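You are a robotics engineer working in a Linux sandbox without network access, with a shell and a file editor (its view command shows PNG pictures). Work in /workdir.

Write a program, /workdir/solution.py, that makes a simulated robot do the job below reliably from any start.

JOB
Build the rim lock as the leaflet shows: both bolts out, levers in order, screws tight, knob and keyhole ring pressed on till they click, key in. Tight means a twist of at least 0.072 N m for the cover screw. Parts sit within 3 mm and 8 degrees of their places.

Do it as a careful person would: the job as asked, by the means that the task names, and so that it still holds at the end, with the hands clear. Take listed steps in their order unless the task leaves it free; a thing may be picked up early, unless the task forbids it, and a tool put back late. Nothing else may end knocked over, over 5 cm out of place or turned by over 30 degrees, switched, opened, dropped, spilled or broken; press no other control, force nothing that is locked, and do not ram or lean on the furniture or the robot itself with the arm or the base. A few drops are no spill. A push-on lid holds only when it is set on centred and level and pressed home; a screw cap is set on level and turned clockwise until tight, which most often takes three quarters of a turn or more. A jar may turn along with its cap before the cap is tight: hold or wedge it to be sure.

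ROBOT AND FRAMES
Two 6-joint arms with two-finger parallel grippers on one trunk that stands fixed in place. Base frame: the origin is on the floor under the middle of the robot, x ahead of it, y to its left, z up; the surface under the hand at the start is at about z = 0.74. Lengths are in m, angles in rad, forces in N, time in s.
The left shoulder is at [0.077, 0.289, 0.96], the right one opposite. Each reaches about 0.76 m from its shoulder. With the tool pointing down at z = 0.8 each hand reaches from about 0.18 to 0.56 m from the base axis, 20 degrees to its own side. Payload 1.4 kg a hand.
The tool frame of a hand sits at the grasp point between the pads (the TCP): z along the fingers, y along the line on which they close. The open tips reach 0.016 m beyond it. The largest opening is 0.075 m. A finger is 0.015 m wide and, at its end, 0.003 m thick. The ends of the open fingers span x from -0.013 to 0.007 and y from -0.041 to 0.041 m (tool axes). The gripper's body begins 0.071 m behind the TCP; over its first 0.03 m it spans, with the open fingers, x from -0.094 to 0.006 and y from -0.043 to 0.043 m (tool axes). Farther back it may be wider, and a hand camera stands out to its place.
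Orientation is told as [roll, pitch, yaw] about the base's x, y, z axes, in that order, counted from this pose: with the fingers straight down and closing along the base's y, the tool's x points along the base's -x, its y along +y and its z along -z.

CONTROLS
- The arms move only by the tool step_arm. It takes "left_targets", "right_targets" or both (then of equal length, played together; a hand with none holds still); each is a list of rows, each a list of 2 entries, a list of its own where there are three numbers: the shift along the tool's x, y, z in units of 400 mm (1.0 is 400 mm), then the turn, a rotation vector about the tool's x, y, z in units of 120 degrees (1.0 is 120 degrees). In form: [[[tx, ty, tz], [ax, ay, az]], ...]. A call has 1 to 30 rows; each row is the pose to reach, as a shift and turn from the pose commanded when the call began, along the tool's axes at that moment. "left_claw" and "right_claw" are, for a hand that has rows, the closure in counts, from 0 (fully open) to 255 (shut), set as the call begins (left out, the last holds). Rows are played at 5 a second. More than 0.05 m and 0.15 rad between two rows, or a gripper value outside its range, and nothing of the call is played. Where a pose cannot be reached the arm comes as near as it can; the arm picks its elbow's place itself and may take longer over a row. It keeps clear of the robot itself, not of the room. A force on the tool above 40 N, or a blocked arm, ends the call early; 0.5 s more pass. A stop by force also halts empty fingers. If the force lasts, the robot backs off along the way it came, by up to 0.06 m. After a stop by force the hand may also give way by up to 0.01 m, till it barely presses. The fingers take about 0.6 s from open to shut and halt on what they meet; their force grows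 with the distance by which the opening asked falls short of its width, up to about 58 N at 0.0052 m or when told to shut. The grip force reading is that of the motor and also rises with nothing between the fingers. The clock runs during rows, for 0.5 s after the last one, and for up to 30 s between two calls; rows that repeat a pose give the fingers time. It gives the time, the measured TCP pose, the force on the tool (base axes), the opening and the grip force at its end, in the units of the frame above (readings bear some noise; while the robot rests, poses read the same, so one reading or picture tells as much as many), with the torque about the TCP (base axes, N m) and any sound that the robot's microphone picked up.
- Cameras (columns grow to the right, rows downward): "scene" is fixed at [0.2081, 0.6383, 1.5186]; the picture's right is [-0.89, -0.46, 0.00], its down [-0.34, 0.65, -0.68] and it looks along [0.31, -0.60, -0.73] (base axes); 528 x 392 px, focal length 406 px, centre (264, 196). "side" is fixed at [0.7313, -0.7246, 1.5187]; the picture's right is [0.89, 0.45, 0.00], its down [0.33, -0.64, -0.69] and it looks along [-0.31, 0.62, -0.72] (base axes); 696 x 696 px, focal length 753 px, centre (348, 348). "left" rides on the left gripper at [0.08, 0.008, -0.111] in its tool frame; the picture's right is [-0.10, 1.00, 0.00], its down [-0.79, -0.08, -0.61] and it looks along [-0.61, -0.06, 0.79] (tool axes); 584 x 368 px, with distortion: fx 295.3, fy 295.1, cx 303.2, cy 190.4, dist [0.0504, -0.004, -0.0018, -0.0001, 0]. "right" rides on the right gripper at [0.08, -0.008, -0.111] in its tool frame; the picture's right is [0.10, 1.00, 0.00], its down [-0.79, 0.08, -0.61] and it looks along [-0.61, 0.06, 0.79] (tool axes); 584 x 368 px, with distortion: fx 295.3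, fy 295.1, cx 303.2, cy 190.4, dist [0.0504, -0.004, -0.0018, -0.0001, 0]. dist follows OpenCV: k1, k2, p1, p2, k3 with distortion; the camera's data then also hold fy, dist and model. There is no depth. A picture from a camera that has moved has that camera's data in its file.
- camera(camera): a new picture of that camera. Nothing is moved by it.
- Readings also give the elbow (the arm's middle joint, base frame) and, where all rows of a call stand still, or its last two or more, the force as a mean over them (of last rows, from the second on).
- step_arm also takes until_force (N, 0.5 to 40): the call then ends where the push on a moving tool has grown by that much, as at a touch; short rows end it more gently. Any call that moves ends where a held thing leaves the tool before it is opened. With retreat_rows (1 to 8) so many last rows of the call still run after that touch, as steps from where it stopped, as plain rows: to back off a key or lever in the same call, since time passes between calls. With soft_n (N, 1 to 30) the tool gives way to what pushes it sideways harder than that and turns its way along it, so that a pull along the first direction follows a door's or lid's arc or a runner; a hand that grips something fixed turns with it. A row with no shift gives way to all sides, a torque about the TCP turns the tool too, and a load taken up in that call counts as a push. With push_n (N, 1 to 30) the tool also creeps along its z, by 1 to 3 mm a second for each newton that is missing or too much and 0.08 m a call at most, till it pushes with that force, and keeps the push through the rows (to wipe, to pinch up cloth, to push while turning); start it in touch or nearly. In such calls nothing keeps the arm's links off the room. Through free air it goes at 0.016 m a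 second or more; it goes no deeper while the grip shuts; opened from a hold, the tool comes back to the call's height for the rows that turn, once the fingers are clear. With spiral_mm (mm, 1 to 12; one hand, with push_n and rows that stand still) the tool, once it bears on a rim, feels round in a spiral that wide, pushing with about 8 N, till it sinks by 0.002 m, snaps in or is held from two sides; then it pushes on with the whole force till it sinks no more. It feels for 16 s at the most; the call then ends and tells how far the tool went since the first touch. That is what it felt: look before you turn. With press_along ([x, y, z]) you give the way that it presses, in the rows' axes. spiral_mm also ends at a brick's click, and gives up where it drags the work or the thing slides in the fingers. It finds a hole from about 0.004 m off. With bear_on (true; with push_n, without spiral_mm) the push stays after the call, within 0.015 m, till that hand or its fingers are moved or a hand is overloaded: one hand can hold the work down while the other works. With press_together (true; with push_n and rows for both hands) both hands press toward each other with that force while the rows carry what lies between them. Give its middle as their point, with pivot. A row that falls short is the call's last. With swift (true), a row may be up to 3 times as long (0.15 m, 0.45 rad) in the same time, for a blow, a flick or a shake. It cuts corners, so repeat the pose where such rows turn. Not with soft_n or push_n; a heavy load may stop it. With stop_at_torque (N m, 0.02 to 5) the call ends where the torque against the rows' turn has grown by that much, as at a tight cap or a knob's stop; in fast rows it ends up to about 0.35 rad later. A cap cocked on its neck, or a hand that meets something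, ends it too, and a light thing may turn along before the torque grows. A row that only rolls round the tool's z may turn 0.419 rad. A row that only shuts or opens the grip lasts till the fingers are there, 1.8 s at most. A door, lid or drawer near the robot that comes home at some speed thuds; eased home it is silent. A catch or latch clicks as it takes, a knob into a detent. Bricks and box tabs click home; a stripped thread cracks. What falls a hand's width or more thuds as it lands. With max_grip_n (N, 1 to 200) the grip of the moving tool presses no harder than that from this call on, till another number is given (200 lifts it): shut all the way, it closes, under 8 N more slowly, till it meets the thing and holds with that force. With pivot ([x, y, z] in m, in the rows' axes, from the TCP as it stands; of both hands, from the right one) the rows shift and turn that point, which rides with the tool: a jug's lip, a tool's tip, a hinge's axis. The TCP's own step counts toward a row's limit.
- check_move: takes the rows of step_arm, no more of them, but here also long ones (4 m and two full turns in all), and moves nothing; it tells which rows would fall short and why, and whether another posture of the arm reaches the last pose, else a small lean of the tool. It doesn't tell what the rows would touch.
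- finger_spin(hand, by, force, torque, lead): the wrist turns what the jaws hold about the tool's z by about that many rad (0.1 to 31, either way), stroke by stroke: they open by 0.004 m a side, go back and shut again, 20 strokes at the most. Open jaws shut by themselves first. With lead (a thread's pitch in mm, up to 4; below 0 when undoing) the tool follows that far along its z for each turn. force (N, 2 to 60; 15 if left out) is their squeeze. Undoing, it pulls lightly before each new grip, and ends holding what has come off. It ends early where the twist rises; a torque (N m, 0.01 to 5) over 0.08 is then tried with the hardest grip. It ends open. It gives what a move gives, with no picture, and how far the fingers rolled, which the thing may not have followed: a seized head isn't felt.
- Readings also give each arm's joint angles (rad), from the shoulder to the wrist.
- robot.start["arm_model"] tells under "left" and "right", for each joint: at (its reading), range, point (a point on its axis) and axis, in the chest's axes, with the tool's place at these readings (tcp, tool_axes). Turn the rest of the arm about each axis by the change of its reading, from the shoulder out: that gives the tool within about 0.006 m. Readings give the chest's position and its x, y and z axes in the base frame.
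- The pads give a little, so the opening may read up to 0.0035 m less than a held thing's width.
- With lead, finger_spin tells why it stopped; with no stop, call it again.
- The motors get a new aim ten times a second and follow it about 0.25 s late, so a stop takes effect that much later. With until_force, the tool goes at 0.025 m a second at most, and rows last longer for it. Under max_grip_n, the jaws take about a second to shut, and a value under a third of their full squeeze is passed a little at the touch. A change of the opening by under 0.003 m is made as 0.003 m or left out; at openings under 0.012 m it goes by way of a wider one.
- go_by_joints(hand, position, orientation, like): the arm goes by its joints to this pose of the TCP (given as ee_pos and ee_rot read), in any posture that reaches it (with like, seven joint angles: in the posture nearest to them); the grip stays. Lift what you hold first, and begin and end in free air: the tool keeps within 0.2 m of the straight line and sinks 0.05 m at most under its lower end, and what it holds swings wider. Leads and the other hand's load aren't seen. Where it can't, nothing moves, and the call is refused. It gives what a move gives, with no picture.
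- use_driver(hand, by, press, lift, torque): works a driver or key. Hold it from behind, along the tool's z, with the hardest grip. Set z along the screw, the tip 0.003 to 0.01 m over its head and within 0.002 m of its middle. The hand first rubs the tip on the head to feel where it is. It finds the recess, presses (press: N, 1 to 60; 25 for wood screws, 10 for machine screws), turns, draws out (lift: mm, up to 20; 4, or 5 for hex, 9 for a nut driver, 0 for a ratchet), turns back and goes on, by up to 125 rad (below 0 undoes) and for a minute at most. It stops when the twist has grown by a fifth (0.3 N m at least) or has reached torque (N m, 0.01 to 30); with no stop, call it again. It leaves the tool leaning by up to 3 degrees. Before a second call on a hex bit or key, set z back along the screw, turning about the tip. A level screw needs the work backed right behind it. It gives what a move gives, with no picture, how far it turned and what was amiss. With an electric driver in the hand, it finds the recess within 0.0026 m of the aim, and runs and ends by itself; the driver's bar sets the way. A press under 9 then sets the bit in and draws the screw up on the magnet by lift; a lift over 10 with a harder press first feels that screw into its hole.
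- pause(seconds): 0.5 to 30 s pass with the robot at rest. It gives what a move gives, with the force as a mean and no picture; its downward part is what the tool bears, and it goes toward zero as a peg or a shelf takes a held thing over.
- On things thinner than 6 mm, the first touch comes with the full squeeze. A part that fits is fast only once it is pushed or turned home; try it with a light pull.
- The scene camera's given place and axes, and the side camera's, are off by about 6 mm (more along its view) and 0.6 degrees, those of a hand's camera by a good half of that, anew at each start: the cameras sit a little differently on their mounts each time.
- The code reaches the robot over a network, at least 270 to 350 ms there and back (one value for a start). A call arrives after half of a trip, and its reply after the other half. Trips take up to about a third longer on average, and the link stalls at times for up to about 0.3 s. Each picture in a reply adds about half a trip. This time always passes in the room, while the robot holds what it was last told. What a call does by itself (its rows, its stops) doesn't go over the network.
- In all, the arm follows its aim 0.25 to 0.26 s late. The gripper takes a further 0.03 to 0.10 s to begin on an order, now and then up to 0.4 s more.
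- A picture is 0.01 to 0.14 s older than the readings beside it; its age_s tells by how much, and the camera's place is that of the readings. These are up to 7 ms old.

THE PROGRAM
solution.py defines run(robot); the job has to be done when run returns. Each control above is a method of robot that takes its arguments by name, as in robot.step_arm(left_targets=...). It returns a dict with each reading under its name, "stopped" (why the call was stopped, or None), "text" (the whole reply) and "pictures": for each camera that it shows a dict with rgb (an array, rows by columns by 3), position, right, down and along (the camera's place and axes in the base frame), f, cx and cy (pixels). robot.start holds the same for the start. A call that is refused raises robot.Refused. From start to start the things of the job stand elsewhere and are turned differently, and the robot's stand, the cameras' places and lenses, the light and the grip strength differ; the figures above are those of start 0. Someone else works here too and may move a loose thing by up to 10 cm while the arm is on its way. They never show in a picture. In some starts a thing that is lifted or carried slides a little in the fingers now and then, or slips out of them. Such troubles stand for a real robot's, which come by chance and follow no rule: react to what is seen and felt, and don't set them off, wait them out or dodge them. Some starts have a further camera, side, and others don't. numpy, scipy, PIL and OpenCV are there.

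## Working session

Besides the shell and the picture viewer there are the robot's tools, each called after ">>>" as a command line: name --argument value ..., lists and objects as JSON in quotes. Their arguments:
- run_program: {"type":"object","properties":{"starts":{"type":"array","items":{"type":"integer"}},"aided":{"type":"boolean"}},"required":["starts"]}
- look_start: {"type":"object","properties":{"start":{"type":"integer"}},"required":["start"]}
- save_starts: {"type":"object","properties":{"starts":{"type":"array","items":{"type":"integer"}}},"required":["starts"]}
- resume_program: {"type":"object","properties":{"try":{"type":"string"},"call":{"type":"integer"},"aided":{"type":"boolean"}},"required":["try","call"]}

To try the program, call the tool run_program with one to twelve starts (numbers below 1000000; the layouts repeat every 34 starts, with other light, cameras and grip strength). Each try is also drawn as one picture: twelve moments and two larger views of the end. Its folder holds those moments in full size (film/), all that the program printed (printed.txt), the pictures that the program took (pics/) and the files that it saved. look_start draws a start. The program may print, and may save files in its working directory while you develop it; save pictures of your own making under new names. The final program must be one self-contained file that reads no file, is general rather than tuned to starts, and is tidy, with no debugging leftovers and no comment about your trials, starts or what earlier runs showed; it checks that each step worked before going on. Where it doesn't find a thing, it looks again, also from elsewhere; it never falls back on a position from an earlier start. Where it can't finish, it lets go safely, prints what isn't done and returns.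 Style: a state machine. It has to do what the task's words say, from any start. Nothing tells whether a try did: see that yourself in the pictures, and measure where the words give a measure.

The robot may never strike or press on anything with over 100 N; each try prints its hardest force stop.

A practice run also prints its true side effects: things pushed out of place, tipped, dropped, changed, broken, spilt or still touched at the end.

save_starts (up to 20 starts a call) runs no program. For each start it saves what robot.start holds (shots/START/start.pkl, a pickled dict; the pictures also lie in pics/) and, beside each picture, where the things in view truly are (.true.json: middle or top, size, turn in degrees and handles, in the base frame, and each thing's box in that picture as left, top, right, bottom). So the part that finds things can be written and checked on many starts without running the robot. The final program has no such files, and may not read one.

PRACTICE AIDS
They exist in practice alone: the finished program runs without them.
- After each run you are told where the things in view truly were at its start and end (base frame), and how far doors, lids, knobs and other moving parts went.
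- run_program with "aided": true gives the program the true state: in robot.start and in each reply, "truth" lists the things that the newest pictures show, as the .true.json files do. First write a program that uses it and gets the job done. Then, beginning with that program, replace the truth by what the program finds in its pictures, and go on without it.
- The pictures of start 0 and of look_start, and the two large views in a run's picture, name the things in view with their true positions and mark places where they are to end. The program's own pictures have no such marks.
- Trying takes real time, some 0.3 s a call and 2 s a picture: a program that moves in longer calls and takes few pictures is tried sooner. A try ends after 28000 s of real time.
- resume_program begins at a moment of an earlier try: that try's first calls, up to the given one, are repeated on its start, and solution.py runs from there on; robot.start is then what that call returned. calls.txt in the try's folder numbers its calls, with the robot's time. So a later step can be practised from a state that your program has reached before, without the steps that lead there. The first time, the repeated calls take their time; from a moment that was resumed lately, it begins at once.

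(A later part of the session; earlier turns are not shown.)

```bash
cd /workdir && cat src/l_job.py
```

```text
# ---------------------------------------------------------------- the job

class Job:
    """The state machine. Each state is a method that returns the next one, or None at the end."""
    PATIENCE = 12

    def __init__(self, robot):
        self.robot = robot
        self.bench = Bench([Arm(robot, side) for side in ("right", "left")])
        self.part = self.plan = self.hold = self.hunt = None
        self.last_seen = np.array([400.0, 0.0, TABLE])
        self.setbacks = 0

    def step(self, state):
        """Runs one state. A setback leads to recovery, and too many with one part to giving up."""
        try:
            return state()
        except (Setback, ValueError, self.robot.Refused) as setback:
            print(f"{state.__name__}: {setback}")
            self.setbacks += 1
            return self.recover if self.setbacks <= self.PATIENCE else self.give_up

    @property
    def home(self):
        return self.bench.case.where @ self.part.home

    @property
    def leniency(self):
        """With each setback, a little less has to show of a part for it to count as seen."""
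        return max(0.9 ** self.setbacks, 0.6)

    # ---- getting hold of a part

    def survey(self):
        for arm in self.bench.arms:
            arm.park()
        self.bench.survey()
        return self.next_part

    def next_part(self):
        self.part = next((part for part in self.bench.parts if not part.fitted), None)
        if not self.part:
            return self.finish
        return self.find if self.part.where is None or self.part.tumbled else self.choose

    def sighted(self, view):
        """Corrects the pose of the lying part by a close picture, and tells whether that shows it."""
        part = self.part
        doubt = sigmas((1.5, 1.5, 1), (2, 2, 3)) if part.tumbled else sigmas((1.5, 1.5, 0.5), (0.3, 0.3, 3))
        yaws = [0] if part.is_round(part.where) else steps(9, 3)
        score, where = track(self.bench.match([view], part, part.where), part.at_rest(part.where), pose(part.middle),
                             doubt, (steps(7, 1), steps(7, 1), [0], [0], [0], yaws))
        if score > self.leniency * part.least_score:
            part.where = where
        return part.where is where

    def confirm(self, view):
        if not self.sighted(view):
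            raise Setback(f"the {self.part.name} is not where it was")

    def choose(self):
        self.plan = Planner(self.bench, self.part).best()
        if not np.isfinite(self.plan.cost):
            raise Setback(f"no hand can get at the {self.part.name}")
        return self.pick if self.plan.drag is None else self.drag

    def drag(self):
        arm, part, grip = self.bench.use(self.plan.arm), self.part, self.plan.grip
        arm.set_opening(grip.width)
        arm.travel(shifted(part.where @ grip.tool, 20 * Z))
        self.confirm(arm.look())
        arm.move(shifted(part.where @ grip.tool, 3 * Z), 4.0)
        arm.drag(self.plan.drag)
        part.where = shifted(part.where, self.plan.drag)
        self.setbacks += 1
        return self.find if self.setbacks <= self.PATIENCE else self.give_up

    def pick(self):
        arm, part, grip = self.bench.use(self.plan.arm), self.part, self.plan.grip
        way = way_in(part.where @ grip.tool)
        opening = roomiest_opening(part.where @ grip.tool, grip.width, grip.slack, self.bench.others())
        arm.set_opening(opening if opening >= grip.width + 11 else grip.width + 14)
        arm.travel(shifted(part.where @ grip.tool, 45 * way))
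        self.confirm(arm.look())
        if opening < grip.width + 11:
            arm.set_opening(opening)
        arm.ease(shifted(part.where @ grip.tool, 18 * way))
        self.confirm(arm.look())
        arm.land(part.where @ grip.tool, way, 12)
        self.take_hold(arm, grip, part.where)
        self.hold.inspect(arm.look())
        arm.move(shifted(arm.tool, 45 * Z), 8.0)
        self.see_held()
        return self.fit if self.plan.stop is None else self.hand_over if self.plan.taker else self.set_down

    def take_hold(self, arm, grip, where):
        hold = Hold(self.bench, arm, self.part, grip, where)
        if not hold.firm:
            raise Setback(f"the fingers missed the {self.part.name}")
        self.hold = hold

    def see_held(self):
        """Looks at the part in the fingers, and returns the picture."""
        view, hidden = self.hold.arm.look(), self.part.colour == "steel" and not self.hold.grip.final
        if not self.hold.firm or self.hold.inspect(view) < (0 if hidden else 0.8 * self.leniency ** 3 * self.part.least_score):
            raise Setback(f"the {self.part.name} is not in the fingers as it should be")
        return view

    def let_go(self, way):
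        hold, self.hold = self.hold, None
        hold.let_go(way)

    def set_down(self):
        hold, stop, part = self.hold, self.plan.stop, self.part
        self.bench.use(hold.arm).travel(hold.tool_for(shifted(stop, 35 * Z)))
        hold.inspect(hold.arm.look())
        hold.arm.ease(*[hold.tool_for(shifted(stop, height * Z)) for height in (7, 5, 3, 1, 0, -1, -1.5)], force=0.6)
        self.let_go(40 * way_in(hold.arm.tool))
        part.lay(part.where, 5)
        return self.choose if not part.tumbled and self.sighted(hold.arm.look()) else self.find

    def hand_over(self):
        giving, taker, grip, part = self.hold, self.plan.taker, self.plan.taker_grip, self.part
        giver = giving.arm
        giver.travel(giving.tool_for(self.plan.stop))
        self.see_held()
        where, fingers = giving.where, [(shape, giver.tool @ place) for shape, place in hand_shapes(giver.opening)]
        taker.set_opening(roomiest_opening(where @ grip.tool, grip.width, grip.slack, [(part.shape, where), *fingers]))
        taker.travel(where @ grip.tool @ pose(-45 * Z))
        for back in (18, 0):
            where = giving.seen_from(taker.look())
            taker.land(where @ grip.tool @ pose(-back * Z), -taker.tool[:3, 2], 10)
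        self.take_hold(taker, grip, where)
        giving.let_go(-45 * giver.tool[:3, 2])
        self.hold.seen_from(giver.look())
        giver.park()
        self.see_held()
        return self.fit

    # ---- putting it in

    def sight_home(self):
        view = self.see_held()
        return self.bench.sight_lock(view, (self.part.shape, self.hold.where)) @ self.part.home

    def fit(self):
        hold, part, arm = self.hold, self.part, self.hold.arm
        if not Planner(self.bench, part).face_home(hold):
            raise Setback(f"the {part.name} sits badly in the fingers")
        arm.travel(hold.tool_for(shifted(self.home, Z * (part.entry + 18))))
        home = self.sight_home()
        for _ in range(4):
            arm.ease(hold.tool_for(shifted(home, Z * (part.entry + 7))))
            home = self.sight_home()
            if hold.feel_in(home):
                if part.slides:
                    hold.line_up(home)
                self.let_go(Z * (part.entry + 22))
                part.where = shifted(self.home, Z * (4 if part.finish == "screw" else 0))
                return self.fasten
        raise Setback(f"the {part.name} would not go in")

    def fasten(self):
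        if self.part.fast or not self.part.finish:
            return self.check
        return self.screw_down if self.part.finish == "screw" else self.press_home

    def press_home(self):
        part = self.part
        plan = Planner(self.bench, part).for_pressing()
        if not np.isfinite(plan.cost):
            raise Setback(f"no hand can press the {part.name} on")
        arm, grip = self.bench.use(plan.arm), plan.grip
        arm.set_opening(grip.width + grip.slack)
        arm.travel(shifted(self.home @ grip.tool, 25 * Z))
        home = shifted(self.bench.sight_lock(arm.look()) @ part.home, Z)
        arm.land(home @ grip.tool, Z, 12)
        self.take_hold(arm, grip, home)
        arm.press()
        if not arm.clicked:
            raise Setback(f"the {part.name} did not click")
        self.let_go(Z * (part.entry + 22))
        return self.check

    def screw_down(self):
        spinner = Spinner(self.bench, self.part)
        height = spinner.measure()
        for _ in range(7):
            spinner.run_down(max(height, 1.0))
            height = spinner.measure()
            if height < 2 and spinner.tighten():
                self.part.fast = True
                return self.check
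        raise Setback(f"the {self.part.name} would not tighten")

    def check(self):
        hunt = Hunt(self.bench, self.part, self.leniency)
        if not hunt.at_home():
            raise Setback(f"the {self.part.name} is not seen in its place")
        return self.accept(hunt)

    def accept(self, hunt):
        """Notes the part as fitted, and how the lock looks with it."""
        self.part.where, self.part.fitted = self.home, True
        self.bench.lock_views = [hunt.revisit(before).keep(self.bench.things) for before in self.bench.lock_views]
        self.plan, self.setbacks = None, 0
        return self.next_part

    # ---- setbacks

    def recover(self):
        """Gets the empty hands clear. A part that is still held is set down, and any other is looked for."""
        if self.plan:
            self.part.failed_grips += [grip.tool for grip in (self.plan.grip, self.plan.taker_grip) if grip]
            self.plan = None
        if self.hold:
            self.hold.arm.take(self.robot.pause(seconds=1))
            if not self.hold.firm:
                self.part.where, self.hold = self.hold.where, None
        for arm in self.bench.arms:
            if not arm.parked and not (self.hold and self.hold.arm is arm):
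                arm.withdraw()
        if self.part:
            return self.put_back if self.hold else self.find
        return self.next_part if self.bench.lock_views else self.survey

    def put_back(self):
        self.plan = Plan(stop=Planner(self.bench, self.part).way_down(self.hold))
        return self.set_down

    def find(self):
        part = self.part
        if part.where is not None:
            self.last_seen = part.middle
        hunt = self.hunt = self.hunt or Hunt(self.bench, part, self.leniency)
        found, self.hunt = hunt.find(self.last_seen), None
        if not found:
            raise Setback(f"the {part.name} was not found")
        if not part.is_in(self.home):
            return self.choose
        return self.fasten if part.finish and not part.fast else self.accept(hunt)

    def give_up(self):
        """Sets down what is held, gets the hands clear and says what is left to do."""
        if self.hold and self.step(self.put_back) == self.set_down:
            self.step(self.set_down)
        self.hold = None
        self.step(self.recover)
        self.step(self.finish)
        print("Not done:", ", ".join(part.name for part in self.bench.parts if not part.fitted) or "parking the hands")

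    def finish(self):
        for arm in self.bench.arms:
            arm.park()


def run(robot):
    job = Job(robot)
    state = job.survey
    while state:
        state = job.step(state)
```

```bash
cd /workdir && cat src/k_hunt.py src/k_screw.py
```

```text
# ---------------------------------------------------------------- looking for a part that has gone astray

def novelty(view, before):
    """From 0 to 1, how much each pixel differs from an earlier picture from the same place, shadows aside."""
    now = view.tints(0.9)
    then = sample(before.tints(0.9), before.project(view.ground(TABLE + 20)))
    then += np.median((now - then)[::4, ::4], axis=(0, 1))
    low, high = (spread(then, np.ones((3, 3), np.uint8)) for spread in (cv2.erode, cv2.dilate))
    change = np.maximum(np.maximum(now - high, (low - now) * np.float32([0.25, 1, 1])), 0)
    return ramp(np.linalg.norm(change / (0.2, 0.06, 0.06), axis=2), 0.4, 1.1)


def jostled(poses, centre, spread, rng):
    """The poses, each shifted and turned at random about a point of the thing."""
    twists = rng.normal(size=(len(poses), 6)) * spread * (rng.random((len(poses), 6)) < 0.6)
    result = poses.copy()
    result[:, :3, :3] = rot(twists[:, 3:]) @ poses[:, :3, :3]
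    result[:, :3, 3] += twists[:, :3] + (poses - result)[:, :3, :3] @ centre
    return result


class Hunt:
    """Looks for a part that may lie anywhere and anyhow, by its colour and by what has changed on the bench."""
    POINTS = 300

    def __init__(self, bench, part, leniency=1.0):
        self.bench, self.part, self.leniency = bench, part, leniency
        self.revisited, self.tried = {}, []

    # ---- pictures

    def add(self, view, before=None):
        """Works out, from -1 to 1, how much each pixel of a picture speaks for the part."""
        bench, part = self.bench, self.part
        view.materials = materials(view)
        table, free, own = (view.materials[name] for name in ("table", "free", part.colour))
        table *= 1 - own * (part.colour == "green")
        unlike = [thing for thing in bench.things if part.colour in ("red", "green", "blue") or (
            thing is not bench.case and part.colour in ("brass", "yellow") and thing.colour in ("dark", "steel"))]
        known = silhouette(view, bench.others(part), 2) | (bench.clutter.gap(view.ground(TABLE + 3)) < 3)
        pro, con = np.where(known, own * ~silhouette(view, bench.others(part, *unlike), 2), 1 - table), table
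        if before and before.scene[part] is not None:
            stale = [(thing.shape, then) for thing, then in before.scene.items()
                     if then is not None and (thing is part or not np.array_equal(then, thing.where))]
            stale += [(thing.shape, thing.where) for thing, then in before.scene.items()
                      if thing.where is not None and thing is not part and not np.array_equal(then, thing.where)]
            fresh, changed = ~silhouette(view, stale, 3), novelty(view, before)
            pro = np.where(fresh, changed * (1 - table), pro)
            con = np.maximum(con, fresh * (1 - 0.7 * own))
        view.signs = (free * (pro - (1 - pro) * con)).astype(np.float32)
        view.materials["sought"] = (1 + view.signs) / 2
        return view

    def revisit(self, before):
        if before not in self.revisited:
            view = self.bench.look_from(before.arm, before.arm.true_pose(before.reading))
            self.revisited[before] = self.add(self.bench.register(view) if before in self.bench.lock_views else view, before)
        return self.revisited[before]

    # ---- poses

    def agreement(self, views, where):
        """From -1 to 1, how much the pixels that a pose covers speak for the part."""
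        points, others = apply(where, (self.part.mark or self.part.shape).some(self.POINTS)), self.bench.others(self.part)
        signs = np.concatenate([sample(view.signs, view.project(points))[view.sees(points + Z, others)] for view in views])
        return signs.sum() / (len(signs) + 10)

    def room(self, points):
        return np.minimum(gaps(points, self.bench.others(self.part)), points[..., 2] - TABLE)

    def likelihood(self, views, poses):
        """How well each pose covers the signs of the part, and rests on something without sinking into it."""
        shape = self.part.shape
        points = apply_each(poses, shape.some(self.POINTS))
        cell, covered = 1.3 * np.sqrt(shape.area / self.POINTS), 0.0
        for view in views:
            uv = view.project(points)
            size = cell * view.focal[0] / np.linalg.norm(points[0, 0] - view.eye)
            cells = (uv // size).astype(int) % 32 @ (32, 1) + 1024 * np.arange(len(poses))[:, None]
            covered += (sample(view.signs, uv) / np.bincount(cells.ravel())[cells]).sum(1)
        room = self.room(points[:, :100] + Z)
        return covered * cell ** 2 / (shape.area / 4 * len(views)) - 2 * (room < 0).mean(1) - 0.03 * room.min(1).clip(2)

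    def rough_poses(self, views, spot):
        """A few unlike poses near a spot that suit the signs, by random search."""
        part, shape, rng = self.part, self.part.shape, np.random.default_rng(0)
        square = np.tile(Rotation.create_group("O").as_matrix(), (100, 1, 1))
        turns = np.concatenate([Rotation.random(1200, random_state=0).as_matrix(),
                                spun(2, rng.uniform(0, 2 * np.pi, len(square)))[:, :3, :3] @ square])
        poses = np.array([lying(shape, r, TABLE) for r in turns])
        poses[:, :2, 3] += spot[:2] + rng.normal(size=(len(poses), 2)) * (4 + shape.radius / 5)
        poses[:, 2, 3] += rng.uniform(-0.3, 1, len(poses)).clip(0) * min(self.bench.roof(spot[None])[0] - TABLE, 45)
        scores = np.concatenate([self.likelihood(views, some) for some in np.array_split(poses, 4)])
        for count, scale in zip(np.geomspace(120, 24, 22).astype(int), np.geomspace(1, 0.1, 22)):
            best = np.argsort(-scores)[:count]
            tries = jostled(np.repeat(poses[best], 9, 0), shape.centre, scale * sigmas(6 + shape.radius / 6, 25), rng)
            tries[::9] = poses[best]
            results = self.likelihood(views, tries).reshape(count, 9)
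            poses, scores = tries[results.argmax(1) + 9 * np.arange(count)], results.max(1)
        unlike = []
        for where in poses[np.argsort(-scores)]:
            if all(np.dot(part.apart(where, other), (3, 1)) > 14 for other in unlike):
                unlike.append(where)
        middle = pose(shape.centre)
        flips = [unlike[0] @ middle @ pose(r=turn(axis, 180)) @ inv(middle) for axis in (X, Y, Z)]
        return unlike[:6] + flips

    def settled(self, views, where):
        """Slides a pose along the line of sight till it rests on something, since pictures tell distances poorly."""
        points, slides = apply(where, self.part.shape.skin), steps(10, 0.5)
        sight = unit(sum(unit(view.eye - points.mean(0)) for view in views))
        room = self.room(points + slides[:, None, None] * sight).min(1)
        return shifted(where, sight * slides[np.argmin(np.abs(room - 0.3).clip(0.6) + np.abs(slides) / 4)])

    def polished(self, views, where):
        """Score and mean pose of the fits to each picture by itself, since each camera may be a little off."""
        centre = self.part.shape.centre
        matches = [self.bench.match([view], self.part, where) for view in views]
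        fits = [match.refine(where, pose(apply(where, centre)), sigmas((1.5, 1.5, 0.5), 1.5)) for match in matches]
        twist = np.mean([twist_between(where, fit, centre) for fit in fits], axis=0)
        return np.mean([match.score(fit) for match, fit in zip(matches, fits)]), nudged(where, twist, apply(where, centre))

    def fit(self, views, guess):
        match, frame = self.bench.match(views, self.part, guess), pose(apply(guess, self.part.shape.centre), guess[:3, :3])
        swing = steps(1, 1) * min(8.0, 200 / self.part.shape.radius)
        found = match.search(guess, frame, *[steps(3, 1.5)] * 3, swing, swing, swing)
        found = match.refine(match.refine(found, frame, sigmas(2, 4)), frame, sigmas(2, 4), (1, 0.7, 0.7))
        resting, floating = self.polished(views, self.settled(views, found)), self.polished(views, found)
        return resting if resting[0] > 0.85 * floating[0] else floating

    def convincing(self, score, agreement):
        least = self.part.least_score
        return score > self.leniency * least and score + 0.4 * agreement > np.sqrt(self.leniency) * (least + 0.13)

    def is_decoy(self, score, where):
        """An empty hole looks a little like the screw that belongs in it."""
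        seats = [self.bench.case.where @ part.home for part in self.bench.parts if part.finish == "screw"]
        return self.part.finish == "screw" and score < 0.43 and min(self.part.apart(where, seat)[0] for seat in seats) < 8

    def examine(self, spot):
        """Takes a close look at a spot, and tells whether the part is there."""
        bench, part = self.bench, self.part
        self.tried.append(spot)
        close = [self.add(bench.register(view) if bench.over_lock(spot, 70) else view) for view in bench.look_twice(spot)]
        if not close:
            return False
        if bench.over_lock(spot, 40):
            close += map(self.revisit, bench.lock_views)
        views = list(dict.fromkeys(close + best_views(list(self.revisited.values()), part.shape, pose(spot), [], 2)))
        home, guesses = bench.case.where @ part.home, self.rough_poses(views, spot)
        guesses += [home] if bench.over_lock(spot, 0) else [part.nearest_rest(guess) for guess in guesses[:1] + guesses[-3:]]
        fits = [self.fit(close, guess) for guess in guesses]
        fits = [(0 if self.is_decoy(score, where) else score, where) for score, where in fits]
        merits = ([score + 0.06 * (part.rests_at(where, 3) or part.apart(where, home)[0] < 3) for score, where in fits]
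                  + 0.2 * self.likelihood(views, np.array([where for _, where in fits])))
        score, where = fits[merits.argmax()]
        if not self.convincing(score, self.agreement(views, where)):
            return False
        skin = apply(where, part.shape.skin)
        alone = gaps(skin, bench.others(part)).min() > 4 and bench.clutter.gap(skin).min() > 2
        part.lay(where, 6 if alone else 2.5)
        return True

    # ---- searches

    def suspects(self, last):
        """The spots at which the pictures show signs of the part, the likeliest first."""
        shape, chart = self.part.shape, Chart(self.revisited.values(), TABLE + 12, [], "sought")
        size = (3 + shape.radius / 2.5) / Chart.CELL
        shares = cv2.GaussianBlur(chart.looks[0].clip(0), (0, 0), size) * 2 * np.pi * (size * Chart.CELL) ** 2 / (shape.area / 6)
        peaks = (shares == ndimage.maximum_filter(shares, int(3 * size))) & (shares > 0.15) & (platform_gap(chart.cells) > 35)
        ranks = np.abs(np.log(shares[peaks])) + np.linalg.norm((chart.cells[peaks] - last)[:, :2], axis=1) / 150
        return [spot for spot in chart.cells[peaks][np.argsort(ranks)]
                if all(np.linalg.norm(spot - other) > 15 for other in self.tried)]

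    def search(self, befores, last):
        for before in befores:
            self.revisit(before)
        return any(self.examine(spot) for spot in self.suspects(last)[:3])

    def find(self, last):
        """Looks near where the part was last, then all over the bench, and then once more from other places."""
        bench, self.part.where = self.bench, None
        near = best_views(bench.bench_views, COVER, flat(*last[:2], TABLE), [], 2)
        first = bench.lock_views + near[:1] if bench.over_lock(last, 90) else near
        if self.search(first, last) or self.search(bench.lock_views + bench.bench_views, last):
            return True
        self.revisited, self.tried = {view: self.add(view) for view in bench.look_round()}, []
        spots = [apply(where, self.part.shape.centre) for _, where in bench.sightings(self.part, list(self.revisited))]
        return any(map(self.examine, spots[:2])) or self.search([], last)

    def at_home(self):
        """Looks at the lock from two sides, and tells whether the part is in its place."""
        bench, part = self.bench, self.part
        views, home = [self.revisit(before) for before in bench.lock_views], bench.case.where @ part.home
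        slips = steps(6, 1), steps(6, 1), steps(3, 3), [0], [0], steps(9, 3)
        score, part.where = track(bench.match(views, part, home), home, pose(apply(home, part.shape.centre)),
                                  sigmas((1, 1, 1), (1.5, 1.5, 2)), slips)
        return self.convincing(score, self.agreement(views, part.where)) and part.is_in(home)


# ---------------------------------------------------------------- turning a screw with the fingers

class Spinner:
    """One hand, upright over a screw that stands in its hole."""
    YAWS = np.arange(360, -360, -7.5)
    PITCH, TIGHT = 0.7, 0.1
    OPEN, SHUT = 19.0, 6.5

    def __init__(self, bench, screw):
        self.bench, self.screw = bench, screw
        self.home = bench.case.where @ screw.home
        self.arm = bench.use(max(bench.arms, key=lambda arm: len(self.sweep(arm))))
        self.yaws = self.sweep(self.arm)
        if len(self.yaws) < 8:
            raise Setback(f"no hand can turn the {screw.name}")

    def tools(self, yaws):
        """Poses with the fingertips round the head, just above the cover."""
        return np.array([pose(apply(self.home, Z * 31), turn(Z, yaw) @ HAND_DOWN) for yaw in yaws])

    def sweep(self, arm):
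        """The longest clockwise run of yaws that an arm can go through."""
        tools = self.tools(self.YAWS)
        runs, count = ndimage.label(np.minimum(arm.leeway(tools), arm.leeway(moved(tools, 18 * Z))) > 3)
        return max((self.YAWS[runs == k + 1] for k in range(count)), key=len, default=[])

    def measure(self):
        """Looks at the screw, and tells how far it stands above its seat."""
        self.arm.set_opening(self.OPEN)
        self.arm.travel(shifted(self.tools(self.yaws)[0], 14 * Z))
        view = self.arm.look()
        self.home = self.bench.sight_lock(view) @ self.screw.home
        guess = shifted(self.home, Z * (self.screw.where - self.home)[2, 3])
        score, self.screw.where = track(Match([view], SCREW, self.bench.others(self.screw)), guess, self.home,
                                        sigmas((0.4, 0.4, 2), (3, 3, 0.1)), ([0], [0], steps(8, 1), [0], [0], [0]))
        height = (self.screw.where - self.home)[2, 3]
        if score < 0.28 or height < -2.5:
            raise Setback(f"the {self.screw.name} is not in its hole")
        return height

    def run_down(self, depth):
        """Turns the screw in, stroke by stroke, by about that depth or till it grows stiff."""
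        arm, tools = self.arm, self.tools(self.yaws)
        aims = arm.aims_for(tools)
        arm.land(tools[0], Z, 10)
        start = arm.aim
        for _ in range(int(depth / self.PITCH * len(self.YAWS) / 2 / len(aims)) + 1):
            start = shifted(start, 0.7 * twist_between(arm.tool, tools[0], TIPS)[:3])
            arm.set_opening(self.SHUT)
            gripped = arm.opening > self.SHUT + 0.3
            stiff = gripped and not arm.try_play(aims, stop_at_torque=self.TIGHT + 0.04)
            arm.set_opening(self.OPEN)
            if stiff or not gripped:
                break
            arm.play([shifted(aim, 4 * Z) for aim in (*aims[::-3], start, start)], swift=True)
            arm.play([shifted(start, 2 * Z), start])
        arm.move(shifted(arm.tool, 14 * Z))

    def tighten(self):
        """Turns on with the wrist's own feel for the twist, and tells whether that rose to the full torque at once."""
        arm = self.arm
        arm.land(self.tools(self.yaws)[0], Z, 10)
        arm.take(arm.robot.finger_spin(hand=arm.side, by=2.0, force=20, torque=self.TIGHT, lead=self.PITCH))
        rolled = re.search(r"fingers rolled: (-?[\d.]+)", arm.reply["text"])
        tight = "rose to the torque" in arm.reply["text"] and bool(rolled) and abs(float(rolled[1])) < 0.8
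        arm.lose_aim()
        arm.move(shifted(arm.tool, 16 * Z))
        return tight
```

```bash
cd /workdir && cat src/j_plan.py src/k_hold.py
```

```text
# ---------------------------------------------------------------- choosing hands and grips

RELEASE = 3.5
HAND = hand_points(0)
SPREAD = hand_points(1) - HAND
SIGHT = np.linspace((80, 0, -111), (15, 0, 16), 10)
MARGIN = np.clip(-HAND[:, 2] - 10, 0, 35) / 5


def moved(tools, by):
    tools = tools.copy()
    tools[..., :3, 3] += by
    return tools


def hand_at(tools, openings):
    return apply_each(tools, HAND + SPREAD * np.asarray(openings)[..., None, None])


def roomiest_opening(tool, width, least, things):
    """The opening, at least so much over a part's width, that leaves the fingers most room from it and from other things."""
    openings = np.minimum(width + np.arange(least, 17, 1.5), WIDEST)
    points = hand_at(tool[None], openings)
    dip = np.maximum(TABLE + 0.5 - points[..., 2].min(1), 0)
    return openings[np.min([gaps(points, things).min(1), (openings - width) / 2, 9 - 3 * dip], axis=0).argmax()]


def spread_out(tools, costs, count):
    """Indices of up to so many cheap grips that differ in their attitudes."""
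    costs, chosen = costs.copy(), []
    while len(chosen) < count and np.isfinite(costs).any():
        chosen.append(costs.argmin())
        likeness = (tools[:, :3, :3] * tools[chosen[-1], :3, :3]).sum((1, 2))
        costs += np.exp((likeness - 3) * 8)
        costs[chosen[-1]] = np.inf
    return np.array(chosen, int)


@dataclass
class Plan:
    """A hand takes a part and puts it home, or sets it down at `stop`, or holds it out there for the other.

    With `drag` it only lays a fingertip on the part and draws it that far.
    """
    cost: float = np.inf
    arm: Arm = None
    grip: Grip = None
    stop: np.ndarray = None
    taker: Arm = None
    taker_grip: Grip = None
    drag: np.ndarray = None


def cheapest(*plans):
    return min(plans, key=lambda plan: plan.cost, default=Plan())


class Planner:
    """Weighs all grips of a part by reach and clearance, for each hand and each way to its home."""
    RELAY, HANDOVER = 3.0, 3.5
    MEETING = np.array([330.0, 0.0, TABLE + 190])

    def __init__(self, bench, part):
        self.bench, self.part, self.others = bench, part, bench.others(part)
        grips = [g for g in part.grips if (part.shape.gap(hand_at(g.tool, g.width + g.slack)) - MARGIN).min() > 0.4]
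        self.grips = [Grip(twin @ g.tool, g.width, g.slack, g.cost, g.final) for twin in part.twins for g in grips]
        self.tools, self.widths, self.slacks, self.own, final = (np.array([getattr(g, key) for g in self.grips])
                                                                 for key in ("tool", "width", "slack", "cost", "final"))
        self.own += part.shunned(self.tools)
        self.home = {}
        for arm in bench.arms:
            costs = np.full(len(final), np.inf)
            costs[final] = self.home_costs(arm, self.tools[final], self.widths[final])
            self.home[arm] = np.tile(costs.reshape(len(part.twins), -1).min(0), len(part.twins))

    # ---- what a pose of the hand costs

    def reach_costs(self, arm, tools, rise):
        leeway = np.minimum(arm.leeway(tools), arm.leeway(moved(tools, rise)))
        return np.where(leeway > 2, 5 / np.maximum(leeway, 1) + 2.5 * (1 + tools[..., 2, 2]), np.inf)

    def costs(self, arm, tools, widths, slacks, rise, most=400):
        """The cost of each pose of the hand, which comes to it from `rise` away."""
        costs = self.reach_costs(arm, tools, rise)
        ok = np.isfinite(costs) & (platform_gap(apply_each(tools, SIGHT)) > 8).all(1)
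        heights = tools[ok, 2, :3] @ HAND.T + tools[ok, 2, :3] @ SPREAD.T * widths[ok, None] + tools[ok, 2, 3:]
        ok[ok] = (heights - MARGIN > TABLE - 0.6).all(1)
        rise = np.broadcast_to(rise, (len(tools), 3))
        for some in np.array_split(np.flatnonzero(ok), ok.sum() // most + 1):
            points = hand_at(tools[some], (widths + slacks)[some])
            free = ((self.bench.leaflet_gap(points) > MARGIN) & (platform_gap(points) > 25)).all(1)
            room = np.min([(gaps(points + share * rise[some, None], self.others) - MARGIN).min(1)
                           for share in (0, 0.2, 0.5)], axis=0)
            cluttered = (self.bench.clutter.gap(points) < MARGIN + 1).mean(1)
            dip = np.maximum(TABLE - points[..., 2].min(1), 0)
            costs[some] += (np.where(free & (room > 0), np.maximum(3 - room, 0) ** 2 / 4, np.inf)
                            + 4 * np.sqrt(cluttered) + (dip / 1.5) ** 2)
        return np.where(ok, costs, np.inf)

    def home_costs(self, arm, tools, widths, lift=0.0):
        home = shifted(self.bench.case.where @ self.part.home, Z * (self.part.drop + lift))
        steepness = unit(apply_each(home @ tools, SIGHT[:1])[:, 0] - apply(home, self.part.tip))[:, 2]
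        return self.costs(arm, home @ tools, widths, RELEASE, Z * (self.part.entry + 15)) + 2 * (1 - steepness)

    def pick_costs(self, arm, where, among=slice(None)):
        tools = where @ self.tools[among]
        return self.costs(arm, tools, self.widths[among], self.slacks[among], 30 * way_in(tools)) + self.own[among]

    def down_costs(self, arm, places, tools, widths):
        """What it costs to set the part down in some grips, and by how much it falls as the fingers touch first."""
        falls = np.maximum(TABLE - hand_at(places @ tools, widths)[..., 2].min(1), 0)
        return self.costs(arm, moved(places @ tools, falls[:, None] * Z), widths, 8, 35 * Z) + falls / 3, falls

    # ---- the ways home

    def without_stop(self, picks):
        plans = []
        for arm, costs in picks.items():
            g = np.argmin(costs + self.home[arm])
            plans.append(Plan(costs[g] + self.home[arm][g], arm, self.grips[g]))
        return cheapest(*plans)

    def handovers(self, arm, among):
        """For each of some grips, the best plan that passes the part on to the other hand."""
        taker = next(other for other in self.bench.arms if other is not arm)
        onward = self.home[taker] + self.own
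        takes = spread_out(self.tools, onward, 40)
        attitudes = Rotation.random(700, random_state=0).as_matrix()
        stops = np.array([pose(self.MEETING - r @ self.part.shape.centre, r) for r in attitudes])
        give, take = (self.reach_costs(a, t := stops[:, None] @ self.tools[k], -45 * t[..., :3, 2])
                      + 3 * np.maximum(a.sign * t[..., 1, 2] + 0.4, 0) for a, k in ((arm, among), (taker, takes)))
        plans = []
        for column, g in enumerate(among):
            giver = [(shape, self.tools[g] @ where) for shape, where in hand_shapes(self.widths[g] + RELEASE)]
            room = np.min([(gaps(hand_at(self.tools[takes] @ pose(-Z * back), (self.widths + self.slacks)[takes]), giver)
                            - MARGIN).min(1, initial=99) for back in (0, 15)], axis=0)
            total = give[:, column, None] + take + onward[takes] + np.where(room > 0.5, 3 / np.maximum(room, 0.5), np.inf)
            plans.append(Plan())
            if np.isfinite(total).any():
                stop, t = np.unravel_index(total.argmin(), total.shape)
                plans[-1] = Plan(total.min() + self.HANDOVER, arm, self.grips[g], stops[stop], taker, self.grips[takes[t]])
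        return plans

    def with_handover(self, picks):
        plans = []
        for arm, costs in picks.items():
            among = spread_out(self.tools, costs, 25)
            for g, plan in zip(among, self.handovers(arm, among)):
                plan.cost += costs[g]
                plans.append(plan)
        return cheapest(*plans)

    def free_places(self, rest):
        """Poses on the table, in one attitude, with room all round."""
        rng = np.random.default_rng(len(self.part.failed_grips))
        spots = rng.uniform((250, -400, 0), (520, 400, 360), (2500, 3))
        places = np.array([flat(x, y, TABLE, yaw) @ rest for x, y, yaw in spots])
        points = apply_each(places, self.part.shape.some(60))
        room = np.minimum(gaps(points, self.others), self.bench.clutter.gap(points)).min(1)
        return places[(room > min(11, room.max() - 0.1)) & (points[..., 0].min(1) > 225)][:600]

    def with_relay(self, picks, rest, onward):
        """The best plan that sets the part down, in that attitude, where a hand can take it better."""
        places = self.free_places(rest)
        upright = 3 * (1 + (rest @ self.tools)[:, 2, 2])
        firsts = {arm: spread_out(self.tools, costs + upright, 30) for arm, costs in picks.items()}
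        seconds = {arm: spread_out(self.tools, costs + self.own + upright, 40) for arm, costs in onward.items()}
        rough = sum(np.min([(self.reach_costs(arm, places[:, None] @ self.tools[among], 45 * Z) + costs[arm][among])
                            .min(1, initial=np.inf) for arm, among in side.items()], axis=0)
                    for side, costs in ((firsts, picks), (seconds, onward)))
        best = Plan()
        for place in places[np.argsort(rough)[:25]]:
            again = min((self.pick_costs(arm, place, among) + onward[arm][among]).min(initial=np.inf)
                        for arm, among in seconds.items())
            for arm, among in firsts.items():
                costs, falls = self.down_costs(arm, place, self.tools[among], self.widths[among])
                total = picks[arm][among] + costs + again + self.RELAY
                if total.min(initial=np.inf) < best.cost:
                    k = total.argmin()
                    best = Plan(total[k], arm, self.grips[among[k]], shifted(place, falls[k] * Z))
        return best

    def drags(self):
        """The shifts along the bench that have room, and what taking the part costs after each."""
        part = self.part
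        points = apply(part.where, part.shape.some(80))
        among = np.flatnonzero((part.where @ self.tools)[:, 2, 2] < -0.5)
        among = among[::len(among) // 700 + 1]
        for by in (turn(Z, yaw) @ X * length for yaw in range(0, 360, 30) for length in (25, 55, 90)):
            swept = points + np.linspace(by / 6, by, 8)[:, None] + Z
            if gaps(swept, self.others).min() > 0 and self.bench.clutter.gap(swept[-1]).min() > 0 and swept[..., 0].min() > 215:
                cost = min(self.pick_costs(arm, shifted(part.where, by), among).min(initial=np.inf) for arm in self.bench.arms)
                yield by, min(cost, 20 + (part.middle + by)[0] / 50) + np.linalg.norm(by) / 40

    def with_drag(self):
        """The best plan that draws the part, under a fingertip, to where it can be taken."""
        part, plans = self.part, []
        skin = apply(part.where, part.shape.skin)
        crest = skin[skin[:, 2] > skin[:, 2].max() - 1.5]
        turns = Rotation.random(5000, random_state=len(part.failed_grips)).as_matrix()
        drags = sorted(self.drags(), key=lambda drag: drag[1])[:5]
        for arm, opening in itertools.product(self.bench.arms, (0.0, WIDEST)):
            spot = crest[np.argmin(np.linalg.norm(crest - arm.linkage.base, axis=1)
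                                   + 2 * np.linalg.norm(crest - part.middle, axis=1))]
            tips = hand_points(opening)[:20] @ np.swapaxes(turns, 1, 2)
            lowest = np.exp(tips[..., 2:].min(1, keepdims=True) - tips[..., 2:])
            tools = np.array([pose(spot - tip, r) for tip, r in zip((tips * lowest).sum(1) / lowest.sum(1), turns)])
            tools = tools[(turns[:, 2, 2] < -0.3) & (turns[:, 2, 0] < 0.6)]
            widths = np.full(len(tools), opening)
            costs = self.costs(arm, tools, widths, 0, 20 * Z) + opening / 50 + part.shunned(inv(part.where) @ tools)
            among = np.argsort(costs)[:60]
            for by, onward in drags:
                total = costs[among] + sum(self.costs(arm, moved(tools[among], share * by), widths[among], 0, 20 * Z)
                                           for share in (0.5, 1)) / 4
                tool = inv(part.where) @ tools[among[total.argmin()]]
                plans.append(Plan(total.min() + onward, arm, Grip(tool, opening, 0, 0, False), drag=by))
        return cheapest(*plans)

    def for_pressing(self):
        """The hand and grip that take the part most nearly upright in its home."""
        home = self.bench.case.where @ self.part.home
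        slants = np.degrees(np.arccos(np.clip(-(home @ self.tools)[:, 2, 2], -1, 1)))
        return self.without_stop({arm: self.pick_costs(arm, home) + slants for arm in self.bench.arms})

    def best(self):
        part = self.part
        picks = {arm: self.pick_costs(arm, part.where) for arm in self.bench.arms}
        upright = lying(part.shape, part.nearest_rest(part.where)[:3, :3])
        plan = self.without_stop(picks)
        if plan.cost > self.RELAY + 1.5:
            plan = cheapest(plan, self.with_relay(picks, upright, self.home))
        if plan.cost > self.HANDOVER + 3:
            plan = cheapest(plan, self.with_handover(picks))
        if not np.isfinite(plan.cost):
            rest = lying(part.shape, part.where[:3, :3])
            onward = {arm: np.full(len(self.grips), np.inf) for arm in self.bench.arms}
            for arm, costs in onward.items():
                among = spread_out(self.tools, self.own + 10 * (1 + (rest @ self.tools)[:, 2, 2]), 25)
                costs[among] = [p.cost for p in self.handovers(arm, among)]
            plan = self.with_relay(picks, rest, onward)
        return plan if np.isfinite(plan.cost) else self.with_drag()

    def face_home(self, hold):
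        """Takes the held part as that of its twins which goes home best, and tells whether it can go home at all."""
        in_hands = hold.in_hand @ self.part.twins
        costs = self.home_costs(hold.arm, np.linalg.inv(in_hands), np.full(len(in_hands), hold.grip.width), 2.0)
        hold.in_hand, hold.seat = in_hands[costs.argmin()], hold.seat @ self.part.twins[costs.argmin()]
        return np.isfinite(costs.min())

    def way_down(self, hold):
        """A place on the table for a part that is in a hand, in its usual attitude if that can be."""
        shape = self.part.shape
        hanging = lying(shape, HAND_DOWN @ hold.in_hand[:3, :3], TABLE)
        for attitude in (self.part.nearest_rest(hanging), hanging, hold.where):
            places = self.free_places(lying(shape, attitude[:3, :3]))
            costs, falls = self.down_costs(hold.arm, places, inv(hold.in_hand), np.full(len(places), hold.arm.opening))
            if np.isfinite(costs).any():
                return shifted(places[costs.argmin()], falls[costs.argmin()] * Z)
        raise Setback(f"there is no place to set the {self.part.name} down")


# ---------------------------------------------------------------- a part in a hand

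def track(match, guess, frame, doubt, *searches, toll=0.0):
    """Score and pose of a thing that most likely lies at the guess, but may have moved within some ranges.

    A move has to improve the score by `toll` for each mm.
    """
    spreads = (1.5, 1, 0.7, 0.7)
    near = match.refine(guess, frame, doubt, spreads)
    best = match.score(near), near
    bar = 1.15 * best[0] + 0.03
    for ranges in searches:
        far = match.refine(match.search(guess, frame, *ranges), frame, 3 * doubt, spreads)
        score, way = match.score(far), np.linalg.norm(apply(far - near, match.shape.skin), axis=1).max()
        if score - toll * way > bar:
            best, bar = (score, far), score - toll * way
    return best


class Hold:
    """A part between the fingers of one hand."""
    SPOTS = np.dstack(np.meshgrid(steps(4, 0.25), steps(4, 0.25)))
    SWINGS, BEARING, TURNING = (2.0, 3.5, 5.0, 5.0), 0.4, 1.15

    def __init__(self, bench, arm, part, grip, where):
        """Shuts the fingers on a part that is at `where`."""
        self.bench, self.arm, self.part, self.grip = bench, arm, part, grip
        off = inv(arm.tool) @ where @ grip.tool
        self.in_hand = self.seat = pose(off[:3, 3] * (1, 0, 1), rot(rotvec(off[:3, :3]) * Y)) @ inv(grip.tool)
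        arm.clicked = part.fast = False
        self.centre_search((0, 0))
        if grip.width < 13:
            arm.set_opening(0, 3)
        arm.set_opening(0)

    def bear(self):
        self.arm.load, self.arm.weight = apply(self.in_hand, self.part.shape.some(200)), self.part.weight

    @property
    def where(self):
        return self.arm.tool @ self.in_hand

    @property
    def firm(self):
        return max(0.85 * self.grip.width - 4.3, 0.6) < self.arm.opening < self.grip.width + 2

    def tool_for(self, where):
        return where @ inv(self.in_hand)

    def inspect(self, view):
        """Measures how the part sits in the fingers, starting from where it was last seen to come to rest."""
        tool, where = self.arm.tool, self.arm.tool @ self.seat
        up = (where[:3, :3] @ self.part.home[2, :3]) if self.grip.final else Z
        frame = pose(apply(tool, Z * 10), np.c_[unit(np.cross(tool[:3, 1], up)), tool[:3, 1],
                                                unit(np.cross(np.cross(tool[:3, 1], up), tool[:3, 1]))])
        large = self.part.shape.radius > 20
        slips = [(steps(6, 1), steps(1, 1), steps(6, 2), [0], steps(12, 2), steps(2, 2)),
                 (steps(2, 1), steps(1, 1), steps(2, 2), [0], steps(6, 2), steps(20, 1))] if large else []
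        score, where = track(self.bench.match([view], self.part, where), where, frame,
                             sigmas((0.7, 0.4, 0.6), (0.7, 1.5, 1.5)), *slips, toll=0.006)
        self.in_hand = inv(tool) @ where
        shift, angle = self.part.apart(self.seat, self.in_hand)
        if large and (shift > 1.5 or angle > 2.5):
            self.seat = self.in_hand
        self.part.where = None
        self.bear()
        return score

    def seen_from(self, view):
        """Measures how the part sits in the fingers from the other hand's picture, and tells its pose in that picture."""
        guess, fingers = self.arm.tool, hand_shapes(self.arm.opening)[:2]
        match = Match([view], Group((self.part.shape, self.in_hand), *fingers))
        frame = pose(apply(guess, TIPS), view.camera[:3, :3])
        tool = match.search(guess, frame, steps(9, 1), steps(9, 1), steps(6, 3) + 3, [0], [0], steps(2, 2))
        tool = match.refine(tool, frame, sigmas(2, 1))
        sight = unit(apply(tool, TIPS) - view.eye)
        tool = shifted(tool, sight * (sight @ twist_between(tool, guess, TIPS)[:3]))    # the motors tell the distance better
        match = Match([view], self.part.shape, [(shape, tool @ where) for shape, where in fingers])
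        _, where = track(match, tool @ self.in_hand, tool @ pose(10 * Z), sigmas((1, 0.5, 1), (0.5, 2, 1)),
                         (steps(4, 1), [0], steps(4, 1), [0], steps(10, 1), [0]), toll=0.006)
        self.in_hand = self.seat = inv(tool) @ where
        return where

    # ---- feeling it into its place

    def offset(self, home):
        return apply(self.where, self.part.tip) - apply(home, self.part.tip)

    def centre_search(self, spot):
        """Sets how likely the way in is to lie at each of the spots."""
        self.belief = 1 / (1 + ((self.SPOTS - spot) ** 2).sum(-1) / 4) ** 2

    def stir(self, home, spot, heights, swings, forces):
        """Circles about a spot at some heights, twisting a little and bearing down, and tells where the part ends up."""
        part, arm, phases = self.part, self.arm, self.TURNING * np.arange(len(heights))
        tip = apply(home, part.tip)
        twist = min(0.8 / np.linalg.norm((apply(home, part.shape.skin) - tip)[:, :2], axis=1).max(), 0.09) / 4
        tools = [self.tool_for(nudged(home, np.r_[spot + swing * np.array([np.cos(phase), np.sin(phase)]),
                                                  height, 0, 0, twist * swing * np.sin(0.7 * phase)], tip))
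                 for height, swing, phase in zip(heights, swings, phases)]
        arm.rock(arm.aims_for([arm.tool, *tools], np.r_[0, forces], apply(self.in_hand, part.tip)))
        return self.offset(home)

    def tap(self, home, spot, rim, swing):
        """Comes down on a rim, and slides over it in a widening spiral with a light load."""
        rows = np.arange(28)
        return self.stir(home, spot, rim + np.interp(rows, (0, 2, 20, 27), (3, -1, -1, -2.5)),
                         np.interp(rows, (1, 18, 21, 27), (0, swing, swing, 0)),
                         np.interp(rows, (0, 2, 20, 27), (0, self.BEARING, self.BEARING, 1)))

    def push(self, home, start):
        rows = np.arange(10)
        return self.stir(home, start[:2], np.interp(rows, (-1, 4), (start[2], max(start[2] - 6, self.part.drop))),
                         np.interp(rows, (-1, 3, 9), (0, 1.5, 0)), np.interp(rows, (2, 8), (0, 1)))

    def feel_in(self, home):
        """Works the part down as far as it goes, trying again beside where it is held up, and tells whether it is in."""
        part, height = self.part, self.part.entry
        for swing in self.SWINGS:
            spot = self.SPOTS.reshape(-1, 2)[ndimage.gaussian_filter(self.belief, 2).argmax()]
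            at = self.tap(home, spot, height, swing)
            if height - at[2] > 4:
                self.centre_search(np.clip(0.7 * at[:2], -1.5, 1.5))
            while height - at[2] > 1.5 and at[2] > part.drop + 0.5:
                height, at = at[2], self.push(home, at)
            if (height := at[2]) < part.enough:
                return True
            self.belief *= 1 - 0.6 * np.exp(-((self.SPOTS - spot) ** 2).sum(-1) / swing) * (swing > 2)
        return height < part.proud

    def line_up(self, home):
        """Shifts a bolt, which is free to slide in its place, till it stands out as far as it should."""
        for _ in range(5):
            if abs(short := 0.4 - self.offset(home) @ home[:3, 0]) < 0.7:
                break
            goal = shifted(self.arm.tool, short * home[:3, 0] - Z)
            self.arm.ease(*glide(shifted(goal, 5 * Z), goal, 2.0, True), force=0.5)

    def let_go(self, way):
        """Opens the fingers as far as there is room, and takes them away."""
        arm = self.arm
        self.part.where, self.part.fast = self.where, arm.clicked
        arm.play([arm.reading] * 2)
        arm.set_opening(roomiest_opening(arm.tool, self.grip.width, RELEASE, self.bench.others(self.part)))
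        arm.unload()
        arm.move(shifted(arm.tool, way), 8.0)
```

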